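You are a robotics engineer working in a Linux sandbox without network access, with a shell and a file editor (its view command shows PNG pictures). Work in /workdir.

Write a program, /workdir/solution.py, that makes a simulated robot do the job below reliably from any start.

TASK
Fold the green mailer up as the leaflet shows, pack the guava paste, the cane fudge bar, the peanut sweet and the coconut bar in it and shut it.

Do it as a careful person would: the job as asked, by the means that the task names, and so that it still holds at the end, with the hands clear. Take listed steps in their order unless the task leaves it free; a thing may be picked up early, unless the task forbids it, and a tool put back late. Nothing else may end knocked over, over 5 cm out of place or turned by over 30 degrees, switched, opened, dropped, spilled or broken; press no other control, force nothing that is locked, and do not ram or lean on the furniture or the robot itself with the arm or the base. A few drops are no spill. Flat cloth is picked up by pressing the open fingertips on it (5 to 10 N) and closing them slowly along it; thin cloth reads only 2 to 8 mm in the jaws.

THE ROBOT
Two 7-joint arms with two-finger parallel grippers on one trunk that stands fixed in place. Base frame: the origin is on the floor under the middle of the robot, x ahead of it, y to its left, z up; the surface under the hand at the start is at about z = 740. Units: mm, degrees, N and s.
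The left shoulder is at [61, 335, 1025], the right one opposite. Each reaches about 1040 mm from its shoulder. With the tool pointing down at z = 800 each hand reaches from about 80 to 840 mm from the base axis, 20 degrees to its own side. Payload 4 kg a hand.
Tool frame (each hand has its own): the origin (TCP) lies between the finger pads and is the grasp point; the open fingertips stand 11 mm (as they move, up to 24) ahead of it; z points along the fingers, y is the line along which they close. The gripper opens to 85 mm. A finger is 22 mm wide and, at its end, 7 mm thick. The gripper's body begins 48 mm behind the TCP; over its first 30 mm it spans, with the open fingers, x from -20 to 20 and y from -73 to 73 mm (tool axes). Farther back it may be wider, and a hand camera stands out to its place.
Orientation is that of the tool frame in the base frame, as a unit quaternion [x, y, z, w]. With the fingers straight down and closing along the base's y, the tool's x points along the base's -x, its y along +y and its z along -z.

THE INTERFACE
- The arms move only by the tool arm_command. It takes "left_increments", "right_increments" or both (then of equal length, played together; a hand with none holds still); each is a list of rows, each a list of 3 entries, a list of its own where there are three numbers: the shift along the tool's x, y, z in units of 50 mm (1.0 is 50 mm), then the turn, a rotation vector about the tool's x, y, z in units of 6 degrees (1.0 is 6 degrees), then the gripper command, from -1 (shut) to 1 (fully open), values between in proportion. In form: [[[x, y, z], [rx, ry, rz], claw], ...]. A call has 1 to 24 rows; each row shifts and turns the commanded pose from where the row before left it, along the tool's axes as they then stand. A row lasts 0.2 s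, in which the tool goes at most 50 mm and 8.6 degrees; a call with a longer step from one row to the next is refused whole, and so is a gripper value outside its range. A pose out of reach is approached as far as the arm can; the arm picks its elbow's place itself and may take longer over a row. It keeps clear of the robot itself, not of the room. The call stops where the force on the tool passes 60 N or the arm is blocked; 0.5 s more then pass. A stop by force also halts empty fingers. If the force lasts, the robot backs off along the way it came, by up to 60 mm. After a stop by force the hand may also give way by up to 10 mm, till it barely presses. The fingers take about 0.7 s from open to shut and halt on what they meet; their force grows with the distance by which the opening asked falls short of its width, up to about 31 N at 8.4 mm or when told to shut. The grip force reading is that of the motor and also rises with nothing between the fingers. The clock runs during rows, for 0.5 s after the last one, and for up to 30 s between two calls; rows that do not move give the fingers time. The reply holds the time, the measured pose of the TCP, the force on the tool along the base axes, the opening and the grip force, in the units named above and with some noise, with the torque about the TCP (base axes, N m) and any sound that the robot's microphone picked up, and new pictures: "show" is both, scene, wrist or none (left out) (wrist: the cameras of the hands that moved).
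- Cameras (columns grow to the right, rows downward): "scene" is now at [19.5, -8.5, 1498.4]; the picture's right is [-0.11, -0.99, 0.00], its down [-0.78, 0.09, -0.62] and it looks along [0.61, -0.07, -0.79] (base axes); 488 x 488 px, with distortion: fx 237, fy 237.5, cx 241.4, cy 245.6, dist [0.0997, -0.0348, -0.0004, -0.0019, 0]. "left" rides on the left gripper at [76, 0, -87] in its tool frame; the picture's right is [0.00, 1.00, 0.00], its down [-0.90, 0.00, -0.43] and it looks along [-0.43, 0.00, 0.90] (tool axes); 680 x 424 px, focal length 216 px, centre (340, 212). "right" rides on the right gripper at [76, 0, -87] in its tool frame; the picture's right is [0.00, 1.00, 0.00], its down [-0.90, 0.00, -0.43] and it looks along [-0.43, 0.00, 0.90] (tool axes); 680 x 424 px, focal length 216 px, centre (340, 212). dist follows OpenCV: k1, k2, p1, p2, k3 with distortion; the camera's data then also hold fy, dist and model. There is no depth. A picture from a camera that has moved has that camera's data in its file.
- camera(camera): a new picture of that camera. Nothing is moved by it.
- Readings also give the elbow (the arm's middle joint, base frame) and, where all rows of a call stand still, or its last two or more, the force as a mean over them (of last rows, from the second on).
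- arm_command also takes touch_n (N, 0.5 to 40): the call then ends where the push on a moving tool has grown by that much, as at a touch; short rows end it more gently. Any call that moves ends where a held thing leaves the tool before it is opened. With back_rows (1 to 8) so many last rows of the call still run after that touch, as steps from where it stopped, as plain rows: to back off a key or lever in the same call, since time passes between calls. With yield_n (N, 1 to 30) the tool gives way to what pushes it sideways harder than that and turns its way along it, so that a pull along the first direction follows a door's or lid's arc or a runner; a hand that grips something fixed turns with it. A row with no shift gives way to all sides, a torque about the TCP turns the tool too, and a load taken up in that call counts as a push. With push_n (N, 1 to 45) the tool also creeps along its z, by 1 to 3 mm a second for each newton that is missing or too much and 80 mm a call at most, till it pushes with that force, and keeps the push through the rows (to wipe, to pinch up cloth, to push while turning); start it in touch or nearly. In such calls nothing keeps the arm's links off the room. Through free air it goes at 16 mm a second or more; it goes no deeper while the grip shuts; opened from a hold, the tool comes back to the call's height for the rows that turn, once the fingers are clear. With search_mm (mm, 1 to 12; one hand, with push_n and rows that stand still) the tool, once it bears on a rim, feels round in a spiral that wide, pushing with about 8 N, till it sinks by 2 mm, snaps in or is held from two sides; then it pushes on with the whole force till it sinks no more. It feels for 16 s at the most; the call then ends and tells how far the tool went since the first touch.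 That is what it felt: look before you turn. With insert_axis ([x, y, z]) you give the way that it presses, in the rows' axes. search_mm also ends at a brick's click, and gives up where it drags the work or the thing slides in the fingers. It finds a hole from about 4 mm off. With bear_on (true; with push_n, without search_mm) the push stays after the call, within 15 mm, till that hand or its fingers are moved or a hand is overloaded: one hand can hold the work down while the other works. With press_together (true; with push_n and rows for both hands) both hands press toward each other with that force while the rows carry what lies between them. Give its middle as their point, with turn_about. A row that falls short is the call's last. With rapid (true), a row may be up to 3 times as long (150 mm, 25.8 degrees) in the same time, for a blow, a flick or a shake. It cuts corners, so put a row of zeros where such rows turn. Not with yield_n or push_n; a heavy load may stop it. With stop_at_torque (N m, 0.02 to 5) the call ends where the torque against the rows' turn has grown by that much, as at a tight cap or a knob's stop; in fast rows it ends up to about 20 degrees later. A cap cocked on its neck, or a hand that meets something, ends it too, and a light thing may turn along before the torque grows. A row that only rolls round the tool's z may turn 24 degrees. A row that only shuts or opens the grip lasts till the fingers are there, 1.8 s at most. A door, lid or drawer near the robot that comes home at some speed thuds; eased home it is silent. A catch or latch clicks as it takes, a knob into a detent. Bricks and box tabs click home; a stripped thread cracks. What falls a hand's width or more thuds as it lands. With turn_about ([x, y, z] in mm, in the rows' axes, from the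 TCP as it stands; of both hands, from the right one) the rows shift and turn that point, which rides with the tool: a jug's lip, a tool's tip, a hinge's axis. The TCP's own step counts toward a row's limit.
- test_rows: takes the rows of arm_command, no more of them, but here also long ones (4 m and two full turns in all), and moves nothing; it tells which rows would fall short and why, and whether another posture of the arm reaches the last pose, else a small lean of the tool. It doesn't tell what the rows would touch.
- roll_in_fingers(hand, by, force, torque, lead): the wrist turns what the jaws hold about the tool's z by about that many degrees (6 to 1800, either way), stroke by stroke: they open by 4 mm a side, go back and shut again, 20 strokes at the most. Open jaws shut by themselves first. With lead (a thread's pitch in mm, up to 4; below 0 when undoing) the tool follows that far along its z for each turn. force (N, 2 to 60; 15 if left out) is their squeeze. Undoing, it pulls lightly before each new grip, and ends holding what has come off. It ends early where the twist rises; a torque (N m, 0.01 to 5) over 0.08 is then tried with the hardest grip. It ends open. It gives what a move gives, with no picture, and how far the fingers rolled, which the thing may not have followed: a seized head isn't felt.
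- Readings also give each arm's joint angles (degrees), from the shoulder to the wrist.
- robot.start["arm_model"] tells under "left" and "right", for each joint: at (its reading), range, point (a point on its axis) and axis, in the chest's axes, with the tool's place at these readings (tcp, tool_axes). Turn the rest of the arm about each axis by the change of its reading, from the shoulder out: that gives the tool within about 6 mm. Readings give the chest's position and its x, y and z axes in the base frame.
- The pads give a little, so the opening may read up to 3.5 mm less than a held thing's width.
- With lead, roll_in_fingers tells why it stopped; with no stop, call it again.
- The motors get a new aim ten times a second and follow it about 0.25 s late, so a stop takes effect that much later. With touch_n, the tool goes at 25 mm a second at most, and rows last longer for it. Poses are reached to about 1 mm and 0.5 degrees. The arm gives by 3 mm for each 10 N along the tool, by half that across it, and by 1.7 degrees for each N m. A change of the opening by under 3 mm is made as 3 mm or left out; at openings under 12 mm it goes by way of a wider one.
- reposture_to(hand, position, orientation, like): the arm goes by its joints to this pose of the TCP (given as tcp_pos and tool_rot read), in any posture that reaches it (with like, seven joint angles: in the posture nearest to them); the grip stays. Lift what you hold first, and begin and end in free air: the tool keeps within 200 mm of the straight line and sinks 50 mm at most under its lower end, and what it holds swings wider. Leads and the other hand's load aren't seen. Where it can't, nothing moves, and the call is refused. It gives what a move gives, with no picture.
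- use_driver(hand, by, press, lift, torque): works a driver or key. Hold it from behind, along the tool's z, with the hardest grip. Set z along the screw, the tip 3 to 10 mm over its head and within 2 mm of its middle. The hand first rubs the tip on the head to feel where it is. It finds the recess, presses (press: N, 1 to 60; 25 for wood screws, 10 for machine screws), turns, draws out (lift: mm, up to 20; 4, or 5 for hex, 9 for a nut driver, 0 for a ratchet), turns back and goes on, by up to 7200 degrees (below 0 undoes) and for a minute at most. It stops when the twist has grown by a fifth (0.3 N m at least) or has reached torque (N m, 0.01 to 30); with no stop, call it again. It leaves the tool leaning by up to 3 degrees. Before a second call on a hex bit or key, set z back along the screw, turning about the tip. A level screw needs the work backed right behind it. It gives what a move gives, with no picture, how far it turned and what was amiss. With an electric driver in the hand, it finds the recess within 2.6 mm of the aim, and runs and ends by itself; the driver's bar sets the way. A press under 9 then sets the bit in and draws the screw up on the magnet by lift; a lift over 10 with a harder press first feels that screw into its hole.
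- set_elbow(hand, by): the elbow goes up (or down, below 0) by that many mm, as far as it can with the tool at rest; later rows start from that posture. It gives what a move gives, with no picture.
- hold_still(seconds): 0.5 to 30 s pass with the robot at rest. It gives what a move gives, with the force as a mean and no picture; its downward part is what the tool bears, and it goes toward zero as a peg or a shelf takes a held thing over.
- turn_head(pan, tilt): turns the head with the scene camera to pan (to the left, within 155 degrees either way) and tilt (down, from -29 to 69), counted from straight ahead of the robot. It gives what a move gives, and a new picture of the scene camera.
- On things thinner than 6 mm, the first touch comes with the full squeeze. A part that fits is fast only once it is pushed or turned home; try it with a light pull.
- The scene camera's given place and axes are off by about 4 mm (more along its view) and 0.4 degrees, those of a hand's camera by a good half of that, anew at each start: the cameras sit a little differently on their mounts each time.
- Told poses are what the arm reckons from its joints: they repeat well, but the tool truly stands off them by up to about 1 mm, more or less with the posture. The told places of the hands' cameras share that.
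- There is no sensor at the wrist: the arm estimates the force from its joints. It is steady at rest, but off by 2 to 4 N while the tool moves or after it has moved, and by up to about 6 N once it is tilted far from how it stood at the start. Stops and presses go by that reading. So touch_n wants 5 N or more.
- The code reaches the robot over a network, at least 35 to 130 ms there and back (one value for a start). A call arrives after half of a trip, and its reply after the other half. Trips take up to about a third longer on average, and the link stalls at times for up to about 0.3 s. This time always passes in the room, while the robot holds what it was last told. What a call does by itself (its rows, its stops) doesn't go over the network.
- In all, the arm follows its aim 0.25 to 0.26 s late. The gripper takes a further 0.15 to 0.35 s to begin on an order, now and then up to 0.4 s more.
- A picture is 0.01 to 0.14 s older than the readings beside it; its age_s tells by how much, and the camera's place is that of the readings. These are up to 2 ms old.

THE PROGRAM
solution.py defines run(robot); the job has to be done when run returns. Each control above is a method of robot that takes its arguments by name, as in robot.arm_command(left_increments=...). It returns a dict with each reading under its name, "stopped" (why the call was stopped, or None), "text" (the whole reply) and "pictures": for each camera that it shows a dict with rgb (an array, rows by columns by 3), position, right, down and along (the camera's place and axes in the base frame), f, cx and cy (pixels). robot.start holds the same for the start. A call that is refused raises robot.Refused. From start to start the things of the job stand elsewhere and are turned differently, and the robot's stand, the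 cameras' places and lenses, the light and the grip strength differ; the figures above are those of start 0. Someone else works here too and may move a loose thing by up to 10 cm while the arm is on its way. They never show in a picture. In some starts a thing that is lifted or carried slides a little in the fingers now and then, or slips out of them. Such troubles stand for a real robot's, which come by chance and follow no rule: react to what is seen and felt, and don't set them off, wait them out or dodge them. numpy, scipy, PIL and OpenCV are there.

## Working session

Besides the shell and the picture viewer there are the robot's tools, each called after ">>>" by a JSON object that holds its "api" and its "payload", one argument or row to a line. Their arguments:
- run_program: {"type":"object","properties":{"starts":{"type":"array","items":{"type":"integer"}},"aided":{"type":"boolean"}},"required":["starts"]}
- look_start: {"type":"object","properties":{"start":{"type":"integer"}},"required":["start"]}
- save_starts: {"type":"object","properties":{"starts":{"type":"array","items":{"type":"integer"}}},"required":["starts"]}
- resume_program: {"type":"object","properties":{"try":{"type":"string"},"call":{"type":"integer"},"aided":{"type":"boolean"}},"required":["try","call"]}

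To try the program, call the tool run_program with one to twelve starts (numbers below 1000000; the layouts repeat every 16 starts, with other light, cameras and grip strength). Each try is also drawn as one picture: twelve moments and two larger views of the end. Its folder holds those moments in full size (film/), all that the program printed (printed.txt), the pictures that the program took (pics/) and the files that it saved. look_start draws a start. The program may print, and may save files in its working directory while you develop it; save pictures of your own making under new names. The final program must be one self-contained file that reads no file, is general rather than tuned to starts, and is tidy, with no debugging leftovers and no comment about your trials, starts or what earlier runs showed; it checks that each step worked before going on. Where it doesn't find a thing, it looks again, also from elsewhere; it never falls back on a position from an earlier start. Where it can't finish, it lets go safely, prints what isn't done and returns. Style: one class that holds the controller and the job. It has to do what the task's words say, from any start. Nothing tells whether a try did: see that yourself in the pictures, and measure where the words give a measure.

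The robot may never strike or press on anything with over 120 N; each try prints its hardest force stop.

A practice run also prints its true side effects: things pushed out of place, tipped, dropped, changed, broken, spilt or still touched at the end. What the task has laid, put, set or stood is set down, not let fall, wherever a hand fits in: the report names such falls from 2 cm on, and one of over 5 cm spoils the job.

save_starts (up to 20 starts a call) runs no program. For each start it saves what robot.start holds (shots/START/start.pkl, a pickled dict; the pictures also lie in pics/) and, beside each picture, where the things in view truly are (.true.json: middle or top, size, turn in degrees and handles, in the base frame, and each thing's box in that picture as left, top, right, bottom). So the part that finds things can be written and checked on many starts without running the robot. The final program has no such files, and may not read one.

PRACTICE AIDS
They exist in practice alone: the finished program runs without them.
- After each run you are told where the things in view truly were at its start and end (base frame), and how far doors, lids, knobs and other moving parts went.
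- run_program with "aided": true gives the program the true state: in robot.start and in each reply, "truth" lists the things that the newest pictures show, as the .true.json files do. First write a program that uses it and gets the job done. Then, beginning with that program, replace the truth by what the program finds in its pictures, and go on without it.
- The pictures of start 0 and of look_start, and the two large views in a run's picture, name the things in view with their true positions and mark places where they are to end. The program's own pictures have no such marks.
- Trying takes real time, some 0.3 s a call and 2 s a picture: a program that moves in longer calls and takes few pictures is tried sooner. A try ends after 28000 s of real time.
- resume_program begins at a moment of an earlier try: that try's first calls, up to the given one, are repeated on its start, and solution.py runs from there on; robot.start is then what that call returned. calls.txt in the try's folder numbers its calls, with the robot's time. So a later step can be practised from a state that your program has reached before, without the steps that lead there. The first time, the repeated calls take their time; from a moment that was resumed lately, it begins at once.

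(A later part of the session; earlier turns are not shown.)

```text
truly, parts that move: green mailer right inner wall turns from 90 (shut) to 0 (open) degrees: 0 at the start, 0 to 108.4 on the way, 89.5 at the end; green mailer right wall top turns from 90 (shut) to 0 (open) degrees: 0 at the start, 0 to 98.9 on the way, 89.8 at the end; green mailer right outer wall turns from 90 (shut) to 0 (open) degrees: -0 at the start, -0 to 90.4 on the way, 89.5 at the end; green mailer right front ear turns from 90 (shut) to 0 (open) degrees: -0 at the start, -25.4 to 171.9 on the way, 89.5 at the end; green mailer right back ear turns from 90 (shut) to 0 (open) degrees: 0 at the start, -27 to 168.1 on the way, 89.5 at the end; green mailer left front ear turns from 90 (shut) to 0 (open) degrees: -0 at the start, -25.4 to 171 on the way, 89.5 at the end; green mailer left outer wall turns from 90 (shut) to 0 (open) degrees: -0 at the start, -0 to 90.4 on the way, 89.5 at the end; green mailer left wall top turns from 90 (shut) to 0 (open) degrees: 0 at the start, 0 to 94.4 on the way, 86.2 at the end
The mailer is folded, packed and shut.

start 34: the program ran to its end; ended at 680 s after 384 calls; force stops 0; side effects: none; picture: runs/030_start34/film.png
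truly, at the start (base frame, mm): green mailer middle [568.0, 10.0, 741.0], turned -103.0 degrees; guava paste middle [513.0, 286.0, 750.0], turned 119.0 degrees; green mailer inside top [572.0, 9.0, 743.0], turned -103.0 degrees; cane fudge bar middle [716.0, 413.0, 750.0], turned -156.0 degrees; peanut sweet middle [746.0, -202.0, 749.0], turned -146.0 degrees; coconut bar middle [655.0, -416.0, 749.0], turned -84.0 degrees; green mailer right inner wall middle [526.0, -172.0, 741.0], turned to 0.0 degrees (shut 90.0, open 0.0); green mailer right wall top middle [533.0, -141.0, 741.0], turned to 0.0 degrees (shut 90.0, open 0.0); green mailer right outer wall middle [541.0, -109.0, 741.0], turned to -0.0 degrees (shut 90.0, open 0.0); green mailer right back ear middle [622.0, -119.0, 741.0], turned to 0.0 degrees (shut 90.0, open 0.0); green mailer right front ear middle [463.0, -82.0, 741.0], turned to -0.0 degrees (shut 90.0, open 0.0); green mailer left front ear middle [515.0, 139.0, 741.0], turned to -0.0 degrees (shut 90.0, open 0.0); green mailer right lid wing middle [706.0, -128.0, 741.0], turned to 0.0 degrees (shut 90.0, open 0.0); green mailer front wall middle [488.0, 29.0, 741.0], turned to 0.0 degrees (shut 90.0, open 0.0); green mailer left outer wall middle [596.0, 130.0, 741.0], turned to -0.0 degrees (shut 90.0, open 0.0); green mailer left wall top middle [603.0, 161.0, 741.0], turned to 0.0 degrees (shut 90.0, open 0.0)
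truly, at the end (base frame, mm): green mailer left wall top middle [590.0, 92.0, 800.0], turned to 88.3 degrees (shut 90.0, open 0.0); green mailer right wall top middle [596.0, -88.0, 799.0], turned to 93.5 degrees (shut 90.0, open 0.0); green mailer right outer wall middle [596.0, -92.0, 771.0], turned to 89.5 degrees (shut 90.0, open 0.0); green mailer left outer wall middle [589.0, 95.0, 771.0], turned to 89.5 degrees (shut 90.0, open 0.0); green mailer left lid wing middle [591.0, 84.0, 776.0], turned to 88.9 degrees (shut 90.0, open 0.0); green mailer right lid wing middle [596.0, -81.0, 776.0], turned to 88.9 degrees (shut 90.0, open 0.0); green mailer left inner wall middle [590.0, 88.0, 771.0], turned to 91.0 degrees (shut 90.0, open 0.0); green mailer right inner wall middle [595.0, -85.0, 771.0], turned to 85.7 degrees (shut 90.0, open 0.0); green mailer lid middle [593.0, 2.0, 797.0], turned to 91.3 degrees (shut 90.0, open 0.0); green mailer back wall middle [646.0, 4.0, 771.0], turned to 91.2 degrees (shut 90.0, open 0.0); green mailer tuck flap middle [541.0, 0.0, 769.0], turned to 88.2 degrees (shut 90.0, open 0.0); green mailer front wall middle [538.0, 0.0, 770.0], turned to 89.2 degrees (shut 90.0, open 0.0); leaflet middle [957.0, 20.0, 873.0], turned -93.0 degrees
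truly, parts that move: green mailer right inner wall turns from 90 (shut) to 0 (open) degrees: 0 at the start, 0 to 108.6 on the way, 85.7 at the end; green mailer right wall top turns from 90 (shut) to 0 (open) degrees: 0 at the start, 0 to 98.9 on the way, 93.5 at the end; green mailer right outer wall turns from 90 (shut) to 0 (open) degrees: -0 at the start, -0 to 90.4 on the way, 89.5 at the end; green mailer right back ear turns from 90 (shut) to 0 (open) degrees: 0 at the start, -27.3 to 168.3 on the way, 89.5 at the end; green mailer right front ear turns from 90 (shut) to 0 (open) degrees: -0 at the start, -25.9 to 171.8 on the way, 89.5 at the end; green mailer left front ear turns from 90 (shut) to 0 (open) degrees: -0 at the start, -25.9 to 172 on the way, 89.5 at the end; green mailer right lid wing turns from 90 (shut) to 0 (open) degrees: 0 at the start, 0 to 92.2 on the way, 88.9 at the end; green mailer front wall turns from 90 (shut) to 0 (open) degrees: 0 at the start, -2.8 to 145.6 on the way, 89.2 at the end
The mailer is folded, packed and shut.

start 35: the program ran to its end; ended at 715 s after 383 calls; force stops 0; side effects: none; picture: runs/030_start35/film.png
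truly, at the start (base frame, mm): green mailer middle [543.0, -52.0, 741.0], turned -80.0 degrees; guava paste middle [770.0, 221.0, 750.0], turned -34.0 degrees; green mailer inside top [547.0, -51.0, 743.0], turned -80.0 degrees; cane fudge bar middle [482.0, 336.0, 750.0], turned -71.0 degrees; peanut sweet middle [728.0, -284.0, 749.0], turned -154.0 degrees; coconut bar middle [591.0, -328.0, 749.0], turned -46.0 degrees; green mailer left inner wall middle [510.0, 132.0, 741.0], turned to 0.0 degrees (shut 90.0, open 0.0); green mailer left wall top middle [516.0, 101.0, 741.0], turned to 0.0 degrees (shut 90.0, open 0.0); green mailer right front ear middle [483.0, -178.0, 741.0], turned to -0.0 degrees (shut 90.0, open 0.0); green mailer right outer wall middle [565.0, -173.0, 741.0], turned to -0.0 degrees (shut 90.0, open 0.0); green mailer right wall top middle [570.0, -204.0, 741.0], turned to 0.0 degrees (shut 90.0, open 0.0); green mailer right inner wall middle [576.0, -236.0, 741.0], turned to 0.0 degrees (shut 90.0, open 0.0); green mailer left outer wall middle [521.0, 69.0, 741.0], turned to -0.0 degrees (shut 90.0, open 0.0); green mailer left back ear middle [603.0, 74.0, 741.0], turned to 0.0 degrees (shut 90.0, open 0.0); green mailer front wall middle [461.0, -67.0, 741.0], turned to 0.0 degrees (shut 90.0, open 0.0); green mailer left front ear middle [442.0, 46.0, 741.0], turned to -0.0 degrees (shut 90.0, open 0.0)
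truly, at the end (base frame, mm): green mailer right wall top middle [593.0, -91.0, 799.0], turned to 92.2 degrees (shut 90.0, open 0.0); green mailer left wall top middle [589.0, 89.0, 800.0], turned to 88.3 degrees (shut 90.0, open 0.0); green mailer right outer wall middle [593.0, -94.0, 771.0], turned to 89.5 degrees (shut 90.0, open 0.0); green mailer left outer wall middle [589.0, 93.0, 771.0], turned to 89.5 degrees (shut 90.0, open 0.0); green mailer right lid wing middle [594.0, -83.0, 776.0], turned to 88.9 degrees (shut 90.0, open 0.0); green mailer left lid wing middle [590.0, 81.0, 776.0], turned to 88.9 degrees (shut 90.0, open 0.0); green mailer right inner wall middle [593.0, -87.0, 771.0], turned to 87.1 degrees (shut 90.0, open 0.0); green mailer left inner wall middle [590.0, 85.0, 771.0], turned to 91.0 degrees (shut 90.0, open 0.0); green mailer lid middle [592.0, -1.0, 797.0], turned to 91.4 degrees (shut 90.0, open 0.0); green mailer back wall middle [645.0, 0.0, 771.0], turned to 91.1 degrees (shut 90.0, open 0.0); green mailer tuck flap middle [540.0, -2.0, 769.0], turned to 88.1 degrees (shut 90.0, open 0.0); green mailer front wall middle [537.0, -2.0, 770.0], turned to 89.3 degrees (shut 90.0, open 0.0); leaflet middle [965.0, 36.0, 873.0], turned -91.0 degrees
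truly, parts that move: green mailer left inner wall turns from 90 (shut) to 0 (open) degrees: 0 at the start, 0 to 108.7 on the way, 91 at the end; green mailer left wall top turns from 90 (shut) to 0 (open) degrees: 0 at the start, 0 to 97.4 on the way, 88.3 at the end; green mailer right front ear turns from 90 (shut) to 0 (open) degrees: -0 at the start, -27.5 to 170.7 on the way, 89.5 at the end; green mailer right outer wall turns from 90 (shut) to 0 (open) degrees: -0 at the start, -0 to 90.4 on the way, 89.5 at the end; green mailer right wall top turns from 90 (shut) to 0 (open) degrees: 0 at the start, 0 to 98.6 on the way, 92.2 at the end; green mailer right inner wall turns from 90 (shut) to 0 (open) degrees: 0 at the start, 0 to 104.8 on the way, 87.1 at the end; green mailer left outer wall turns from 90 (shut) to 0 (open) degrees: -0 at the start, -0 to 90.5 on the way, 89.5 at the end; green mailer left back ear turns from 90 (shut) to 0 (open) degrees: 0 at the start, -27.4 to 170.8 on the way, 89.5 at the end
The mailer is folded, packed and shut.

start 36: the program ran to its end; ended at 625 s after 348 calls; force stops 0; side effects: none; picture: runs/030_start36/film.png
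truly, at the start (base frame, mm): green mailer middle [541.0, -27.0, 741.0], turned -94.0 degrees; guava paste middle [527.0, 384.0, 750.0], turned -169.0 degrees; green mailer inside top [545.0, -27.0, 743.0], turned -94.0 degrees; cane fudge bar middle [697.0, 335.0, 750.0], turned 157.0 degrees; peanut sweet middle [769.0, -223.0, 749.0], turned -179.0 degrees; coconut bar middle [585.0, -348.0, 749.0], turned 168.0 degrees; green mailer right wall top middle [530.0, -182.0, 741.0], turned to 0.0 degrees (shut 90.0, open 0.0); green mailer right inner wall middle [528.0, -213.0, 741.0], turned to 0.0 degrees (shut 90.0, open 0.0); green mailer right outer wall middle [532.0, -149.0, 741.0], turned to -0.0 degrees (shut 90.0, open 0.0); green mailer right front ear middle [452.0, -135.0, 741.0], turned to -0.0 degrees (shut 90.0, open 0.0); green mailer right back ear middle [615.0, -146.0, 741.0], turned to 0.0 degrees (shut 90.0, open 0.0); green mailer front wall middle [458.0, -22.0, 741.0], turned to 0.0 degrees (shut 90.0, open 0.0); green mailer back wall middle [624.0, -33.0, 741.0], turned to -0.0 degrees (shut 90.0, open 0.0); green mailer right lid wing middle [698.0, -141.0, 741.0], turned to 0.0 degrees (shut 90.0, open 0.0); green mailer left front ear middle [467.0, 92.0, 741.0], turned to -0.0 degrees (shut 90.0, open 0.0); green mailer left wall top middle [551.0, 127.0, 741.0], turned to 0.0 degrees (shut 90.0, open 0.0)
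truly, at the end (base frame, mm): green mailer right wall top middle [598.0, -91.0, 800.0], turned to 90.0 degrees (shut 90.0, open 0.0); green mailer left wall top middle [592.0, 90.0, 800.0], turned to 88.5 degrees (shut 90.0, open 0.0); green mailer left outer wall middle [592.0, 93.0, 771.0], turned to 89.5 degrees (shut 90.0, open 0.0); green mailer right outer wall middle [598.0, -94.0, 771.0], turned to 89.5 degrees (shut 90.0, open 0.0); green mailer left lid wing middle [593.0, 82.0, 776.0], turned to 88.9 degrees (shut 90.0, open 0.0); green mailer right lid wing middle [599.0, -83.0, 776.0], turned to 88.9 degrees (shut 90.0, open 0.0); green mailer left inner wall middle [592.0, 86.0, 771.0], turned to 90.8 degrees (shut 90.0, open 0.0); green mailer right inner wall middle [598.0, -87.0, 771.0], turned to 89.3 degrees (shut 90.0, open 0.0); green mailer lid middle [595.0, -1.0, 797.0], turned to 91.4 degrees (shut 90.0, open 0.0); green mailer back wall middle [648.0, 1.0, 771.0], turned to 91.1 degrees (shut 90.0, open 0.0); green mailer tuck flap middle [544.0, -2.0, 769.0], turned to 88.2 degrees (shut 90.0, open 0.0); green mailer front wall middle [541.0, -3.0, 770.0], turned to 89.2 degrees (shut 90.0, open 0.0); leaflet middle [955.0, 2.0, 873.0], turned -87.0 degrees
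truly, parts that move: green mailer right wall top turns from 90 (shut) to 0 (open) degrees: 0 at the start, 0 to 99.1 on the way, 90 at the end; green mailer right inner wall turns from 90 (shut) to 0 (open) degrees: 0 at the start, 0 to 108.4 on the way, 89.3 at the end; green mailer right outer wall turns from 90 (shut) to 0 (open) degrees: -0 at the start, -0 to 90.4 on the way, 89.5 at the end; green mailer right front ear turns from 90 (shut) to 0 (open) degrees: -0 at the start, -25.5 to 171.5 on the way, 89.5 at the end; green mailer right back ear turns from 90 (shut) to 0 (open) degrees: 0 at the start, -26.8 to 169.4 on the way, 89.5 at the end; green mailer front wall turns from 90 (shut) to 0 (open) degrees: 0 at the start, -2.7 to 145.5 on the way, 89.2 at the end; green mailer back wall turns from 90 (shut) to 0 (open) degrees: -0 at the start, -0.3 to 145.9 on the way, 91.1 at the end; green mailer right lid wing turns from 90 (shut) to 0 (open) degrees: 0 at the start, 0 to 93.4 on the way, 88.9 at the end
The mailer is folded, packed and shut.

start 37: the program ran to its end; ended at 662 s after 382 calls; force stops 0; side effects: none; picture: runs/030_start37/film.png
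truly, at the start (base frame, mm): green mailer middle [559.0, -18.0, 741.0], turned -108.0 degrees; guava paste middle [643.0, 394.0, 750.0], turned -101.0 degrees; green mailer inside top [563.0, -19.0, 743.0], turned -108.0 degrees; cane fudge bar middle [817.0, 178.0, 750.0], turned -113.0 degrees; peanut sweet middle [481.0, -312.0, 749.0], turned -47.0 degrees; coconut bar middle [742.0, -303.0, 749.0], turned 82.0 degrees; green mailer left front ear middle [517.0, 116.0, 741.0], turned to -0.0 degrees (shut 90.0, open 0.0); green mailer left wall top middle [608.0, 129.0, 741.0], turned to 0.0 degrees (shut 90.0, open 0.0); green mailer left inner wall middle [618.0, 159.0, 741.0], turned to 0.0 degrees (shut 90.0, open 0.0); green mailer left outer wall middle [598.0, 98.0, 741.0], turned to -0.0 degrees (shut 90.0, open 0.0); green mailer front wall middle [480.0, 8.0, 741.0], turned to 0.0 degrees (shut 90.0, open 0.0); green mailer right front ear middle [445.0, -100.0, 741.0], turned to -0.0 degrees (shut 90.0, open 0.0); green mailer right inner wall middle [500.0, -195.0, 741.0], turned to 0.0 degrees (shut 90.0, open 0.0); green mailer right wall top middle [510.0, -165.0, 741.0], turned to 0.0 degrees (shut 90.0, open 0.0); green mailer left back ear middle [672.0, 64.0, 741.0], turned to 0.0 degrees (shut 90.0, open 0.0); green mailer right outer wall middle [520.0, -134.0, 741.0], turned to -0.0 degrees (shut 90.0, open 0.0)
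truly, at the end (base frame, mm): green mailer right wall top middle [596.0, -91.0, 800.0], turned to 88.1 degrees (shut 90.0, open 0.0); green mailer left wall top middle [590.0, 89.0, 799.0], turned to 91.8 degrees (shut 90.0, open 0.0); green mailer right outer wall middle [596.0, -95.0, 771.0], turned to 89.5 degrees (shut 90.0, open 0.0); green mailer left outer wall middle [590.0, 92.0, 771.0], turned to 89.5 degrees (shut 90.0, open 0.0); green mailer left lid wing middle [592.0, 81.0, 776.0], turned to 88.9 degrees (shut 90.0, open 0.0); green mailer right lid wing middle [597.0, -83.0, 776.0], turned to 88.9 degrees (shut 90.0, open 0.0); green mailer right inner wall middle [596.0, -87.0, 771.0], turned to 91.2 degrees (shut 90.0, open 0.0); green mailer left inner wall middle [591.0, 85.0, 771.0], turned to 87.5 degrees (shut 90.0, open 0.0); green mailer lid middle [594.0, -1.0, 797.0], turned to 91.5 degrees (shut 90.0, open 0.0); green mailer back wall middle [647.0, 1.0, 771.0], turned to 91.1 degrees (shut 90.0, open 0.0); green mailer tuck flap middle [542.0, -3.0, 769.0], turned to 88.1 degrees (shut 90.0, open 0.0); green mailer front wall middle [539.0, -3.0, 770.0], turned to 89.3 degrees (shut 90.0, open 0.0); leaflet middle [930.0, -94.0, 873.0], turned -86.0 degrees
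truly, parts that move: green mailer left front ear turns from 90 (shut) to 0 (open) degrees: -0 at the start, -27.9 to 169.3 on the way, 89.5 at the end; green mailer left wall top turns from 90 (shut) to 0 (open) degrees: 0 at the start, 0 to 94.2 on the way, 91.8 at the end; green mailer left inner wall turns from 90 (shut) to 0 (open) degrees: 0 at the start, 0 to 108.2 on the way, 87.5 at the end; green mailer left outer wall turns from 90 (shut) to 0 (open) degrees: -0 at the start, -0 to 90.5 on the way, 89.5 at the end; green mailer front wall turns from 90 (shut) to 0 (open) degrees: 0 at the start, -2.9 to 146.6 on the way, 89.3 at the end; green mailer right front ear turns from 90 (shut) to 0 (open) degrees: -0 at the start, -27.9 to 169.7 on the way, 89.5 at the end; green mailer right inner wall turns from 90 (shut) to 0 (open) degrees: 0 at the start, 0 to 108.1 on the way, 91.2 at the end; green mailer right wall top turns from 90 (shut) to 0 (open) degrees: 0 at the start, 0 to 99.1 on the way, 88.1 at the end
The mailer is folded, packed and shut.

start 38: the program ran to its end; ended at 725 s after 460 calls; force stops 0; side effects: none; picture: runs/030_start38/film.png
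truly, at the start (base frame, mm): green mailer middle [649.0, -67.0, 741.0], turned 57.0 degrees; guava paste middle [517.0, 295.0, 750.0], turned 157.0 degrees; green mailer inside top [646.0, -64.0, 743.0], turned 57.0 degrees; cane fudge bar middle [653.0, 260.0, 750.0], turned 170.0 degrees; peanut sweet middle [700.0, -321.0, 749.0], turned -152.0 degrees; coconut bar middle [478.0, -285.0, 749.0], turned 4.0 degrees; green mailer right lid wing middle [566.0, 110.0, 741.0], turned to 0.0 degrees (shut 90.0, open 0.0); green mailer tuck flap middle [446.0, 65.0, 741.0], turned to -0.0 degrees (shut 90.0, open 0.0); green mailer lid middle [511.0, 23.0, 741.0], turned to -0.0 degrees (shut 90.0, open 0.0); green mailer left inner wall middle [548.0, -223.0, 741.0], turned to 0.0 degrees (shut 90.0, open 0.0); green mailer right back ear middle [642.0, 73.0, 741.0], turned to 0.0 degrees (shut 90.0, open 0.0); green mailer left wall top middle [565.0, -197.0, 741.0], turned to 0.0 degrees (shut 90.0, open 0.0); green mailer left outer wall middle [582.0, -169.0, 741.0], turned to -0.0 degrees (shut 90.0, open 0.0); green mailer left back ear middle [519.0, -118.0, 741.0], turned to 0.0 degrees (shut 90.0, open 0.0); green mailer back wall middle [579.0, -21.0, 741.0], turned to -0.0 degrees (shut 90.0, open 0.0); green mailer left front ear middle [656.0, -206.0, 741.0], turned to -0.0 degrees (shut 90.0, open 0.0)
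truly, at the end (base frame, mm): green mailer left wall top middle [589.0, 92.0, 800.0], turned to 85.7 degrees (shut 90.0, open 0.0); green mailer right wall top middle [595.0, -89.0, 800.0], turned to 86.3 degrees (shut 90.0, open 0.0); green mailer left outer wall middle [589.0, 95.0, 771.0], turned to 89.5 degrees (shut 90.0, open 0.0); green mailer left lid wing middle [590.0, 84.0, 776.0], turned to 88.9 degrees (shut 90.0, open 0.0); green mailer right outer wall middle [595.0, -92.0, 771.0], turned to 89.5 degrees (shut 90.0, open 0.0); green mailer right lid wing middle [596.0, -81.0, 776.0], turned to 88.9 degrees (shut 90.0, open 0.0); green mailer left inner wall middle [589.0, 88.0, 772.0], turned to 93.5 degrees (shut 90.0, open 0.0); green mailer right inner wall middle [595.0, -85.0, 771.0], turned to 92.9 degrees (shut 90.0, open 0.0); green mailer lid middle [593.0, 2.0, 797.0], turned to 91.5 degrees (shut 90.0, open 0.0); green mailer back wall middle [646.0, 3.0, 771.0], turned to 91.1 degrees (shut 90.0, open 0.0); green mailer tuck flap middle [541.0, 0.0, 769.0], turned to 88.0 degrees (shut 90.0, open 0.0); green mailer front wall middle [538.0, 0.0, 770.0], turned to 89.3 degrees (shut 90.0, open 0.0); leaflet middle [953.0, -98.0, 873.0], turned -92.0 degrees
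truly, parts that move: green mailer right lid wing turns from 90 (shut) to 0 (open) degrees: 0 at the start, 0 to 93.5 on the way, 88.9 at the end; green mailer tuck flap turns from 90 (shut) to 0 (open) degrees: -0 at the start, -0 to 111.7 on the way, 88 at the end; green mailer lid turns from 90 (shut) to 0 (open) degrees: -0 at the start, -11.1 to 91.5 on the way, 91.5 at the end; green mailer left inner wall turns from 90 (shut) to 0 (open) degrees: 0 at the start, 0 to 108.1 on the way, 93.5 at the end; green mailer right back ear turns from 90 (shut) to 0 (open) degrees: 0 at the start, -27.9 to 167.2 on the way, 89.5 at the end; green mailer left wall top turns from 90 (shut) to 0 (open) degrees: 0 at the start, 0 to 95.7 on the way, 85.7 at the end; green mailer left outer wall turns from 90 (shut) to 0 (open) degrees: -0 at the start, -0 to 90.5 on the way, 89.5 at the end; green mailer left back ear turns from 90 (shut) to 0 (open) degrees: 0 at the start, -27.9 to 169.7 on the way, 89.5 at the end
The mailer is folded, packed and shut.

start 39: the program ran to its end; ended at 706 s after 382 calls; force stops 0; side effects: none; picture: runs/030_start39/film.png
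truly, at the start (base frame, mm): green mailer middle [572.0, -114.0, 741.0], turned -75.0 degrees; guava paste middle [535.0, 185.0, 750.0], turned -59.0 degrees; green mailer inside top [576.0, -113.0, 743.0], turned -75.0 degrees; cane fudge bar middle [714.0, 202.0, 750.0], turned 14.0 degrees; peanut sweet middle [520.0, -349.0, 749.0], turned -44.0 degrees; coconut bar middle [773.0, -356.0, 749.0], turned -69.0 degrees; green mailer left inner wall middle [523.0, 66.0, 741.0], turned to 0.0 degrees (shut 90.0, open 0.0); green mailer left wall top middle [531.0, 35.0, 741.0], turned to 0.0 degrees (shut 90.0, open 0.0); green mailer left outer wall middle [540.0, 4.0, 741.0], turned to -0.0 degrees (shut 90.0, open 0.0); green mailer left back ear middle [621.0, 17.0, 741.0], turned to 0.0 degrees (shut 90.0, open 0.0); green mailer right front ear middle [523.0, -245.0, 741.0], turned to -0.0 degrees (shut 90.0, open 0.0); green mailer left front ear middle [463.0, -26.0, 741.0], turned to -0.0 degrees (shut 90.0, open 0.0); green mailer right wall top middle [613.0, -264.0, 741.0], turned to 0.0 degrees (shut 90.0, open 0.0); green mailer right inner wall middle [621.0, -294.0, 741.0], turned to 0.0 degrees (shut 90.0, open 0.0); green mailer right outer wall middle [604.0, -232.0, 741.0], turned to -0.0 degrees (shut 90.0, open 0.0); green mailer left lid wing middle [704.0, 29.0, 741.0], turned to 0.0 degrees (shut 90.0, open 0.0)
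truly, at the end (base frame, mm): green mailer right wall top middle [597.0, -92.0, 800.0], turned to 87.8 degrees (shut 90.0, open 0.0); green mailer left wall top middle [590.0, 88.0, 800.0], turned to 88.0 degrees (shut 90.0, open 0.0); green mailer right outer wall middle [597.0, -95.0, 771.0], turned to 89.5 degrees (shut 90.0, open 0.0); green mailer right lid wing middle [597.0, -84.0, 776.0], turned to 88.9 degrees (shut 90.0, open 0.0); green mailer left outer wall middle [590.0, 92.0, 771.0], turned to 89.5 degrees (shut 90.0, open 0.0); green mailer right inner wall middle [596.0, -88.0, 771.0], turned to 91.5 degrees (shut 90.0, open 0.0); green mailer left lid wing middle [591.0, 81.0, 776.0], turned to 88.9 degrees (shut 90.0, open 0.0); green mailer left inner wall middle [590.0, 84.0, 771.0], turned to 91.3 degrees (shut 90.0, open 0.0); green mailer lid middle [594.0, -2.0, 797.0], turned to 91.5 degrees (shut 90.0, open 0.0); green mailer back wall middle [647.0, 0.0, 771.0], turned to 91.0 degrees (shut 90.0, open 0.0); green mailer tuck flap middle [542.0, -4.0, 769.0], turned to 88.0 degrees (shut 90.0, open 0.0); green mailer front wall middle [539.0, -4.0, 770.0], turned to 89.3 degrees (shut 90.0, open 0.0); leaflet middle [956.0, -212.0, 873.0], turned -93.0 degrees
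truly, parts that move: green mailer left inner wall turns from 90 (shut) to 0 (open) degrees: 0 at the start, 0 to 108.7 on the way, 91.3 at the end; green mailer left wall top turns from 90 (shut) to 0 (open) degrees: 0 at the start, 0 to 95.2 on the way, 88 at the end; green mailer left outer wall turns from 90 (shut) to 0 (open) degrees: -0 at the start, -0 to 90.6 on the way, 89.5 at the end; green mailer left back ear turns from 90 (shut) to 0 (open) degrees: 0 at the start, -27.2 to 170.6 on the way, 89.5 at the end; green mailer right front ear turns from 90 (shut) to 0 (open) degrees: -0 at the start, -26.4 to 170.7 on the way, 89.5 at the end; green mailer left front ear turns from 90 (shut) to 0 (open) degrees: -0 at the start, -26.4 to 172 on the way, 89.5 at the end; green mailer right wall top turns from 90 (shut) to 0 (open) degrees: 0 at the start, 0 to 99.2 on the way, 87.8 at the end; green mailer right inner wall turns from 90 (shut) to 0 (open) degrees: 0 at the start, 0 to 107.4 on the way, 91.5 at the end
The mailer is folded, packed and shut.

start 40: the program ran to its end; ended at 798 s after 495 calls; force stops 0; side effects: none; picture: runs/030_start40/film.png
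truly, at the start (base frame, mm): green mailer middle [578.0, -11.0, 741.0], turned -53.0 degrees; guava paste middle [803.0, 299.0, 750.0], turned -64.0 degrees; green mailer inside top [582.0, -8.0, 743.0], turned -53.0 degrees; cane fudge bar middle [596.0, 225.0, 750.0], turned 68.0 degrees; peanut sweet middle [599.0, -327.0, 749.0], turned 136.0 degrees; coconut bar middle [471.0, -269.0, 749.0], turned -103.0 degrees; green mailer left inner wall middle [467.0, 139.0, 741.0], turned to 0.0 degrees (shut 90.0, open 0.0); green mailer left wall top middle [486.0, 113.0, 741.0], turned to 0.0 degrees (shut 90.0, open 0.0); green mailer left back ear middle [576.0, 129.0, 741.0], turned to 0.0 degrees (shut 90.0, open 0.0); green mailer left outer wall middle [505.0, 87.0, 741.0], turned to -0.0 degrees (shut 90.0, open 0.0); green mailer left lid wing middle [649.0, 171.0, 741.0], turned to 0.0 degrees (shut 90.0, open 0.0); green mailer left front ear middle [445.0, 32.0, 741.0], turned to -0.0 degrees (shut 90.0, open 0.0); green mailer right front ear middle [581.0, -151.0, 741.0], turned to -0.0 degrees (shut 90.0, open 0.0); green mailer back wall middle [645.0, 39.0, 741.0], turned to -0.0 degrees (shut 90.0, open 0.0); green mailer lid middle [710.0, 88.0, 741.0], turned to -0.0 degrees (shut 90.0, open 0.0); green mailer front wall middle [512.0, -60.0, 741.0], turned to 0.0 degrees (shut 90.0, open 0.0)
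truly, at the end (base frame, mm): green mailer right wall top middle [596.0, -90.0, 800.0], turned to 87.0 degrees (shut 90.0, open 0.0); green mailer left wall top middle [589.0, 90.0, 800.0], turned to 89.8 degrees (shut 90.0, open 0.0); green mailer left outer wall middle [589.0, 94.0, 771.0], turned to 89.5 degrees (shut 90.0, open 0.0); green mailer right outer wall middle [596.0, -93.0, 771.0], turned to 89.5 degrees (shut 90.0, open 0.0); green mailer left lid wing middle [590.0, 83.0, 776.0], turned to 88.9 degrees (shut 90.0, open 0.0); green mailer right lid wing middle [596.0, -82.0, 776.0], turned to 88.9 degrees (shut 90.0, open 0.0); green mailer right inner wall middle [596.0, -86.0, 771.0], turned to 92.3 degrees (shut 90.0, open 0.0); green mailer left inner wall middle [589.0, 87.0, 771.0], turned to 89.5 degrees (shut 90.0, open 0.0); green mailer lid middle [593.0, 0.0, 797.0], turned to 91.5 degrees (shut 90.0, open 0.0); green mailer back wall middle [646.0, 2.0, 771.0], turned to 91.0 degrees (shut 90.0, open 0.0); green mailer tuck flap middle [541.0, -2.0, 769.0], turned to 88.0 degrees (shut 90.0, open 0.0); green mailer front wall middle [538.0, -2.0, 770.0], turned to 89.3 degrees (shut 90.0, open 0.0); leaflet middle [961.0, -52.0, 873.0], turned -91.0 degrees
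truly, parts that move: green mailer left inner wall turns from 90 (shut) to 0 (open) degrees: 0 at the start, 0 to 107.7 on the way, 89.5 at the end; green mailer left wall top turns from 90 (shut) to 0 (open) degrees: 0 at the start, 0 to 95.2 on the way, 89.8 at the end; green mailer left back ear turns from 90 (shut) to 0 (open) degrees: 0 at the start, -27 to 169.1 on the way, 89.5 at the end; green mailer left outer wall turns from 90 (shut) to 0 (open) degrees: -0 at the start, -0 to 90.6 on the way, 89.5 at the end; green mailer left lid wing turns from 90 (shut) to 0 (open) degrees: 0 at the start, -0.3 to 92.2 on the way, 88.9 at the end; green mailer left front ear turns from 90 (shut) to 0 (open) degrees: -0 at the start, -26.5 to 172 on the way, 89.5 at the end; green mailer right front ear turns from 90 (shut) to 0 (open) degrees: -0 at the start, -26.5 to 171.2 on the way, 89.5 at the end; green mailer back wall turns from 90 (shut) to 0 (open) degrees: -0 at the start, -0.5 to 146 on the way, 91 at the end
The mailer is folded, packed and shut.

start 41: the program ran to its end; ended at 651 s after 363 calls; force stops 0; side effects: none; picture: runs/030_start41/film.png
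truly, at the start (base frame, mm): green mailer middle [582.0, 45.0, 741.0], turned -85.0 degrees; guava paste middle [639.0, 301.0, 750.0], turned -105.0 degrees; green mailer inside top [586.0, 46.0, 743.0], turned -85.0 degrees; cane fudge bar middle [461.0, 252.0, 750.0], turned 164.0 degrees; peanut sweet middle [744.0, -169.0, 749.0], turned -25.0 degrees; coconut bar middle [766.0, -373.0, 749.0], turned 6.0 degrees; green mailer right inner wall middle [597.0, -141.0, 741.0], turned to 0.0 degrees (shut 90.0, open 0.0); green mailer right front ear middle [509.0, -74.0, 741.0], turned to -0.0 degrees (shut 90.0, open 0.0); green mailer right wall top middle [594.0, -109.0, 741.0], turned to 0.0 degrees (shut 90.0, open 0.0); green mailer left inner wall middle [567.0, 231.0, 741.0], turned to 0.0 degrees (shut 90.0, open 0.0); green mailer right outer wall middle [592.0, -77.0, 741.0], turned to -0.0 degrees (shut 90.0, open 0.0); green mailer left front ear middle [491.0, 152.0, 741.0], turned to -0.0 degrees (shut 90.0, open 0.0); green mailer left wall top middle [570.0, 200.0, 741.0], turned to 0.0 degrees (shut 90.0, open 0.0); green mailer left outer wall middle [572.0, 167.0, 741.0], turned to -0.0 degrees (shut 90.0, open 0.0); green mailer right back ear middle [672.0, -62.0, 741.0], turned to 0.0 degrees (shut 90.0, open 0.0); green mailer left back ear middle [654.0, 165.0, 741.0], turned to 0.0 degrees (shut 90.0, open 0.0)
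truly, at the end (base frame, mm): green mailer right wall top middle [595.0, -89.0, 799.0], turned to 90.6 degrees (shut 90.0, open 0.0); green mailer left wall top middle [588.0, 91.0, 800.0], turned to 85.1 degrees (shut 90.0, open 0.0); green mailer right outer wall middle [595.0, -92.0, 771.0], turned to 89.5 degrees (shut 90.0, open 0.0); green mailer left outer wall middle [588.0, 95.0, 771.0], turned to 89.5 degrees (shut 90.0, open 0.0); green mailer right lid wing middle [596.0, -81.0, 776.0], turned to 88.9 degrees (shut 90.0, open 0.0); green mailer left lid wing middle [589.0, 84.0, 776.0], turned to 88.9 degrees (shut 90.0, open 0.0); green mailer left inner wall middle [588.0, 87.0, 772.0], turned to 94.2 degrees (shut 90.0, open 0.0); green mailer right inner wall middle [595.0, -85.0, 771.0], turned to 88.7 degrees (shut 90.0, open 0.0); green mailer lid middle [592.0, 1.0, 797.0], turned to 91.4 degrees (shut 90.0, open 0.0); green mailer back wall middle [645.0, 3.0, 771.0], turned to 91.1 degrees (shut 90.0, open 0.0); green mailer tuck flap middle [540.0, -1.0, 769.0], turned to 88.1 degrees (shut 90.0, open 0.0); green mailer front wall middle [537.0, -1.0, 770.0], turned to 89.3 degrees (shut 90.0, open 0.0); leaflet middle [951.0, -74.0, 873.0], turned -88.0 degrees
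truly, parts that move: green mailer right inner wall turns from 90 (shut) to 0 (open) degrees: 0 at the start, 0 to 105.8 on the way, 88.7 at the end; green mailer right front ear turns from 90 (shut) to 0 (open) degrees: -0 at the start, -26.7 to 170.5 on the way, 89.5 at the end; green mailer right wall top turns from 90 (shut) to 0 (open) degrees: 0 at the start, 0 to 99.2 on the way, 90.6 at the end; green mailer left inner wall turns from 90 (shut) to 0 (open) degrees: 0 at the start, 0 to 108.6 on the way, 94.2 at the end; green mailer right outer wall turns from 90 (shut) to 0 (open) degrees: -0 at the start, -0 to 90.5 on the way, 89.5 at the end; green mailer left front ear turns from 90 (shut) to 0 (open) degrees: -0 at the start, -26.7 to 171.6 on the way, 89.5 at the end; green mailer left wall top turns from 90 (shut) to 0 (open) degrees: 0 at the start, 0 to 94.1 on the way, 85.1 at the end; green mailer left outer wall turns from 90 (shut) to 0 (open) degrees: -0 at the start, -0 to 90.5 on the way, 89.5 at the end
The mailer is folded, packed and shut.

start 43: the program ran to its end; ended at 695 s after 391 calls; force stops 0; side effects: none; picture: runs/030_start43/film.png
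truly, at the start (base frame, mm): green mailer middle [570.0, -106.0, 741.0], turned -111.0 degrees; guava paste middle [833.0, 140.0, 750.0], turned -118.0 degrees; green mailer inside top [574.0, -107.0, 743.0], turned -111.0 degrees; cane fudge bar middle [632.0, 192.0, 750.0], turned -99.0 degrees; peanut sweet middle [635.0, -471.0, 749.0], turned -76.0 degrees; coconut bar middle [829.0, -419.0, 749.0], turned 19.0 degrees; green mailer right inner wall middle [503.0, -280.0, 741.0], turned to 0.0 degrees (shut 90.0, open 0.0); green mailer right wall top middle [514.0, -250.0, 741.0], turned to 0.0 degrees (shut 90.0, open 0.0); green mailer right outer wall middle [526.0, -220.0, 741.0], turned to -0.0 degrees (shut 90.0, open 0.0); green mailer right back ear middle [605.0, -241.0, 741.0], turned to 0.0 degrees (shut 90.0, open 0.0); green mailer right lid wing middle [687.0, -262.0, 741.0], turned to 0.0 degrees (shut 90.0, open 0.0); green mailer right front ear middle [453.0, -182.0, 741.0], turned to -0.0 degrees (shut 90.0, open 0.0); green mailer left front ear middle [535.0, 30.0, 741.0], turned to -0.0 degrees (shut 90.0, open 0.0); green mailer left inner wall middle [638.0, 68.0, 741.0], turned to 0.0 degrees (shut 90.0, open 0.0); green mailer left wall top middle [626.0, 39.0, 741.0], turned to 0.0 degrees (shut 90.0, open 0.0); green mailer left outer wall middle [615.0, 8.0, 741.0], turned to -0.0 degrees (shut 90.0, open 0.0)
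truly, at the end (base frame, mm): green mailer right wall top middle [596.0, -90.0, 800.0], turned to 89.3 degrees (shut 90.0, open 0.0); green mailer left wall top middle [590.0, 90.0, 800.0], turned to 87.0 degrees (shut 90.0, open 0.0); green mailer right outer wall middle [596.0, -93.0, 771.0], turned to 89.5 degrees (shut 90.0, open 0.0); green mailer left outer wall middle [590.0, 94.0, 771.0], turned to 89.5 degrees (shut 90.0, open 0.0); green mailer right lid wing middle [597.0, -82.0, 776.0], turned to 88.9 degrees (shut 90.0, open 0.0); green mailer left lid wing middle [591.0, 82.0, 776.0], turned to 88.9 degrees (shut 90.0, open 0.0); green mailer right inner wall middle [596.0, -86.0, 771.0], turned to 90.0 degrees (shut 90.0, open 0.0); green mailer left inner wall middle [590.0, 86.0, 771.0], turned to 92.3 degrees (shut 90.0, open 0.0); green mailer lid middle [594.0, 0.0, 797.0], turned to 91.5 degrees (shut 90.0, open 0.0); green mailer back wall middle [647.0, 2.0, 771.0], turned to 91.1 degrees (shut 90.0, open 0.0); green mailer tuck flap middle [542.0, -2.0, 769.0], turned to 88.1 degrees (shut 90.0, open 0.0); green mailer front wall middle [539.0, -2.0, 770.0], turned to 89.3 degrees (shut 90.0, open 0.0); leaflet middle [1012.0, -93.0, 873.0], turned -89.0 degrees
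truly, parts that move: green mailer right inner wall turns from 90 (shut) to 0 (open) degrees: 0 at the start, 0 to 107.2 on the way, 90 at the end; green mailer right wall top turns from 90 (shut) to 0 (open) degrees: 0 at the start, 0 to 98.8 on the way, 89.3 at the end; green mailer right outer wall turns from 90 (shut) to 0 (open) degrees: -0 at the start, -0 to 90.5 on the way, 89.5 at the end; green mailer right back ear turns from 90 (shut) to 0 (open) degrees: 0 at the start, -27.9 to 169.3 on the way, 89.5 at the end; green mailer right lid wing turns from 90 (shut) to 0 (open) degrees: 0 at the start, 0 to 93.2 on the way, 88.9 at the end; green mailer right front ear turns from 90 (shut) to 0 (open) degrees: -0 at the start, -24.5 to 171.4 on the way, 89.5 at the end; green mailer left front ear turns from 90 (shut) to 0 (open) degrees: -0 at the start, -24.5 to 170.1 on the way, 89.5 at the end; green mailer left inner wall turns from 90 (shut) to 0 (open) degrees: 0 at the start, 0 to 108.4 on the way, 92.3 at the end
The mailer is folded, packed and shut.
```

```bash
cd /workdir; python3 tmp/rep.py 030 20 | cut -c1-170
```

```text
-- 030_start32 pos 127 s slides 11 shifts 1 scans 1 ovh 1 sq 1 ['shut#53 596.0,0.9,-87.2 err 1.0,-0.1,-0.2 lid=90/92 tuck=90/88 Rwin=90/89 Lwin=90/89 gw 0.94,0.000']
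-- 030_start33 pos 120 s slides 3 shifts 3 scans 2 ovh 1 sq 1 ['shut#49 596.3,0.7,-88.3 err 0.3,-0.3,-0.3 lid=90/92 tuck=90/88 Rwin=90/89 Lwin=90/89 gw 0.96,0.000']
      >> stopped in row 6 (right hand): the held thing left the tool; the co
      >> stopped in row 4 (right hand): the held thing left the tool; the co
-- 030_start34 pos 108 s slides 6 shifts 2 scans 1 ovh 1 sq 1 ['shut#47 591.8,2.5,-88.2 err -1.2,0.5,-0.2 lid=90/91 tuck=90/88 Rwin=90/89 Lwin=90/89 gw 0.93,0.001']
-- 030_start35 pos 131 s slides 3 shifts 3 scans 1 ovh 1 sq 1 ['shut#45 592.4,-1.3,-88.9 err 1.4,-0.3,0.1 lid=86/91 tuck=90/88 Rwin=90/89 Lwin=90/89 gw 0.96,0.000']
-- 030_start36 pos 72 s slides 3 shifts 1 scans 1 ovh 1 sq 1 ['shut#41 595.6,-1.3,-88.0 err 0.6,-0.3,-0.0 lid=90/91 tuck=90/88 Rwin=90/89 Lwin=90/89 gw 0.94,0.003']
-- 030_start37 pos 101 s slides 5 shifts 2 scans 1 ovh 1 sq 1 ['shut#46 594.4,-1.1,-88.2 err 1.4,-0.1,-0.2 lid=89/92 tuck=90/88 Rwin=90/89 Lwin=90/89 gw 0.92,0.006']
-- 030_start38 pos 152 s slides 13 shifts 1 scans 1 ovh 2 sq 1 ['shut#57 592.4,0.3,-88.2 err 0.4,-1.7,-0.2 lid=90/92 tuck=90/88 Rwin=90/89 Lwin=90/89 gw 0.94,0.000']
-- 030_start39 pos 105 s slides 4 shifts 2 scans 1 ovh 1 sq 1 ['shut#46 594.2,-2.6,-88.0 err 1.2,-0.6,0.0 lid=90/92 tuck=90/88 Rwin=90/89 Lwin=90/89 gw 0.95,0.000']
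-- 030_start40 pos 183 s slides 10 shifts 4 scans 2 ovh 1 sq 1 ['shut#65 592.9,-1.2,-88.0 err -0.1,-1.2,-0.0 lid=91/92 tuck=90/88 Rwin=90/89 Lwin=90/89 gw 0.94,0.002']
      >> stopped in row 16 (left hand): the held thing left the tool; the co
      sight#57 guava 0.00 NONE
-- 030_start41 pos 91 s slides 3 shifts 2 scans 1 ovh 1 sq 1 ['shut#43 591.7,2.4,-87.7 err 0.7,1.4,0.3 lid=86/91 tuck=90/88 Rwin=90/89 Lwin=90/89 gw 0.94,0.002']
-- 030_start43 pos 140 s slides 5 shifts 3 scans 1 ovh 1 sq 1 ['shut#48 594.0,-0.3,-87.9 err 1.0,-0.3,0.1 lid=86/92 tuck=90/88 Rwin=90/89 Lwin=90/89 gw 0.93,0.000']
-- 030_start90 pos 63 s slides 3 shifts 2 scans 3 ovh 1 sq 1 ['shut#53 594.5,0.0,-88.7 err -0.5,0.0,0.3 lid=90/91 tuck=90/88 Rwin=90/89 Lwin=90/89 gw 0.93,0.000']
      >> stopped in row 6 (left hand): the held thing left the tool; the com
      [roll_in:1113] 280.9 R e=1,1,15 F=7,-7,35
      >> stopped in row 1 (left hand): the held thing left the tool; the com
      sight#33 cane  0.00 NONE
      >> stopped in row 18 (left hand): the held thing left the tool; the co
      sight#45 guava 0.00 NONE
```

View /workdir/runs/030_start38/film.png

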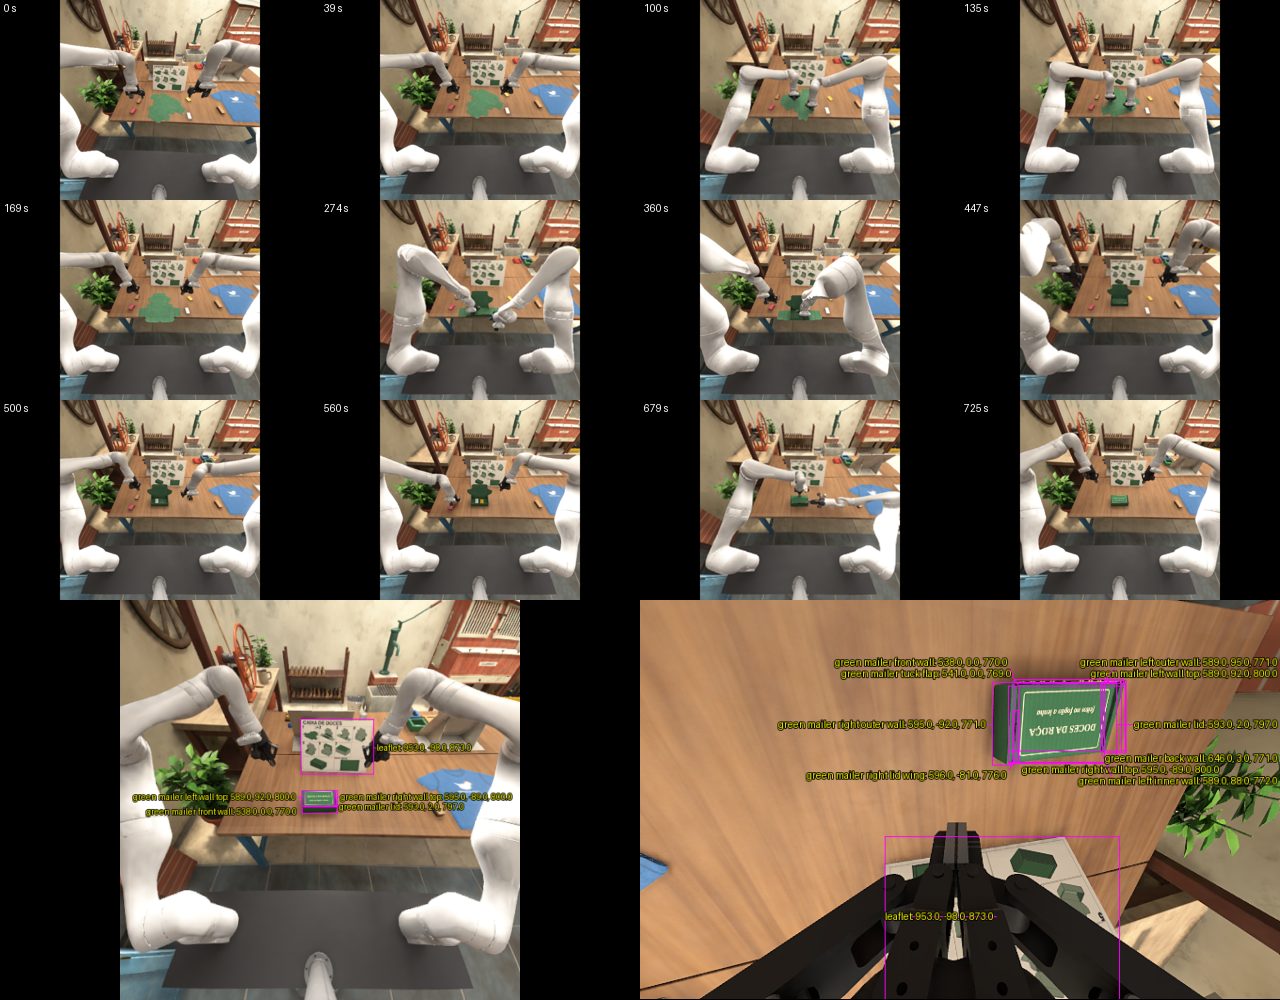

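```bash
cd /workdir; awk '/== step 8 /{p=1} /== step 10 /{p=0} p' runs/030_start90/log.txt | cut -c1-150; echo; grep -B4 -A6 "held thing" runs/030_start33/log.txt | cut -c1-200; echo; grep -B3 -A3 "held thing" runs/030_start90/log.txt | cut -c1-160; sed -n 1113p solution.py
```

```text
== step 8 rolling the left side in call 147 t=260.4
[hold:908] 261.5
[press:897] 262.7
[press:898] 263.8 R e=1,-0,15 F=7,-8,34
[lift_side:1085] 265.9
[lift_side:1086] 267.9
[lift_side:1087] 271.8
[lift_side:1090] 273.4
[lift_side:1091] 275.6
[roll_in:1111] 276.6
[roll_in:1112] 278.1
    >> stopped in row 6 (left hand): the held thing left the tool; the commanded pose is now the measured one
[roll_in:1113] 280.9 R e=1,1,15 F=7,-7,35
[roll_in:1113] 280.9
[roll_in:1116] 282.8 L e=0,1,2 F=1,-4,7 w=20.5/12N
[roll_in:1117] 284.4 L e=-1,1,4 F=-2,-2,10 w=9.1/20N
[roll_in:1124] 286.9 L e=-1,1,3 F=2,0,0
[roll_in:1125] 287.9
[seat:1130] 289.5
    >> heard: click, click
[seat:1132] 291.4 L e=1,0,11 F=-1,-6,24
[seat:1133] 292.2
== step 9 rolling the right side in call 166 t=292.2
[pinch_wall:1150] 293.5
[pinch_wall:1151] 296.1 L w=9.5/44N
[pinch_wall:1154] 296.9 L e=-1,1,3 F=-3,1,8 w=9.5/44N
[let_go:912] 298.8
[right_side:1185] 300.1
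  look right_side#17 433.3,0.5,-89.4 err -0.7,0.5,0.6 gw 0.86,0.005
[lift_side:1085] 302.3
[lift_side:1086] 304.2
[lift_side:1087] 308.4
[lift_side:1090] 309.9
[lift_side:1091] 312.1
[roll_in:1111] 313.1
[roll_in:1112] 314.6
[roll_in:1113] 317.4 R e=2,1,-0 F=6,-1,3 w=22.8/24N
[roll_in:1116] 318.7 R w=20.1/7N
[roll_in:1117] 320.3 R e=1,1,2 F=2,-0,8 w=9.1/34N
[roll_in:1124] 322.6
[roll_in:1125] 323.6
[seat:1130] 325.2
    >> heard: click, click
[seat:1132] 327.1 R e=-2,1,11 F=2,-5,26
[seat:1133] 327.9

[lift_side:1090] 371.6
[lift_side:1091] 373.8
[roll_in:1111] 374.8
[roll_in:1112] 376.4
    >> stopped in row 6 (right hand): the held thing left the tool; the commanded pose is now the measured one
[roll_in:1113] 379.9 L e=1,2,3 F=2,1,5 w=9.5/42N
[roll_in:1113] 379.9
[roll_in:1116] 381.8 R w=20.5/8N
[roll_in:1117] 383.5 R e=1,0,3 F=3,-1,8 w=9.2/33N
[roll_in:1124] 386.1 R e=1,-0,3 F=1,-0,1
[roll_in:1125] 387.2
--
[take:717] 439.4
  sight#26 cocon 0.94  610,-345,110 err -0.7,2.9,-0 z749
[take:717] 440.8
[take:719] 444.0 R w=34.0/20N
    >> stopped in row 4 (right hand): the held thing left the tool; the commanded pose is now the measured one
[take:720] 445.5
[release:727] 447.3
[release:728] 448.7
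[scan:572] 451.4
[scan:572] 457.9
[scan:574] 463.4

[lift_side:1091] 275.6
[roll_in:1111] 276.6
[roll_in:1112] 278.1
    >> stopped in row 6 (left hand): the held thing left the tool; the commanded pose is now the measured one
[roll_in:1113] 280.9 R e=1,1,15 F=7,-7,35
[roll_in:1113] 280.9
[roll_in:1116] 282.8 L e=0,1,2 F=1,-4,7 w=20.5/12N
--
[pack_sweet:774] 457.9 L w=37.2/10N
  look pack_sweet#32 592.0,-1.5,-89.9 err 0.0,-0.5,0.1 gw 0.86,0.034
[pack_sweet:777] 459.5
    >> stopped in row 1 (left hand): the held thing left the tool; the commanded pose is now the measured one
[pack_sweet:777] 459.9
[release:727] 461.7
[release:728] 463.1
--
[take:717] 551.1
[take:719] 554.2 L w=38.8/9N
[take:720] 555.6 L w=38.8/9N
    >> stopped in row 18 (left hand): the held thing left the tool; the commanded pose is now the measured one
[pack_sweet:774] 559.9
[release:727] 561.6
[release:728] 563.0
        self.move(k, within(62, 16, 34), within(69, 12, 26), step=4, rest=2)
```

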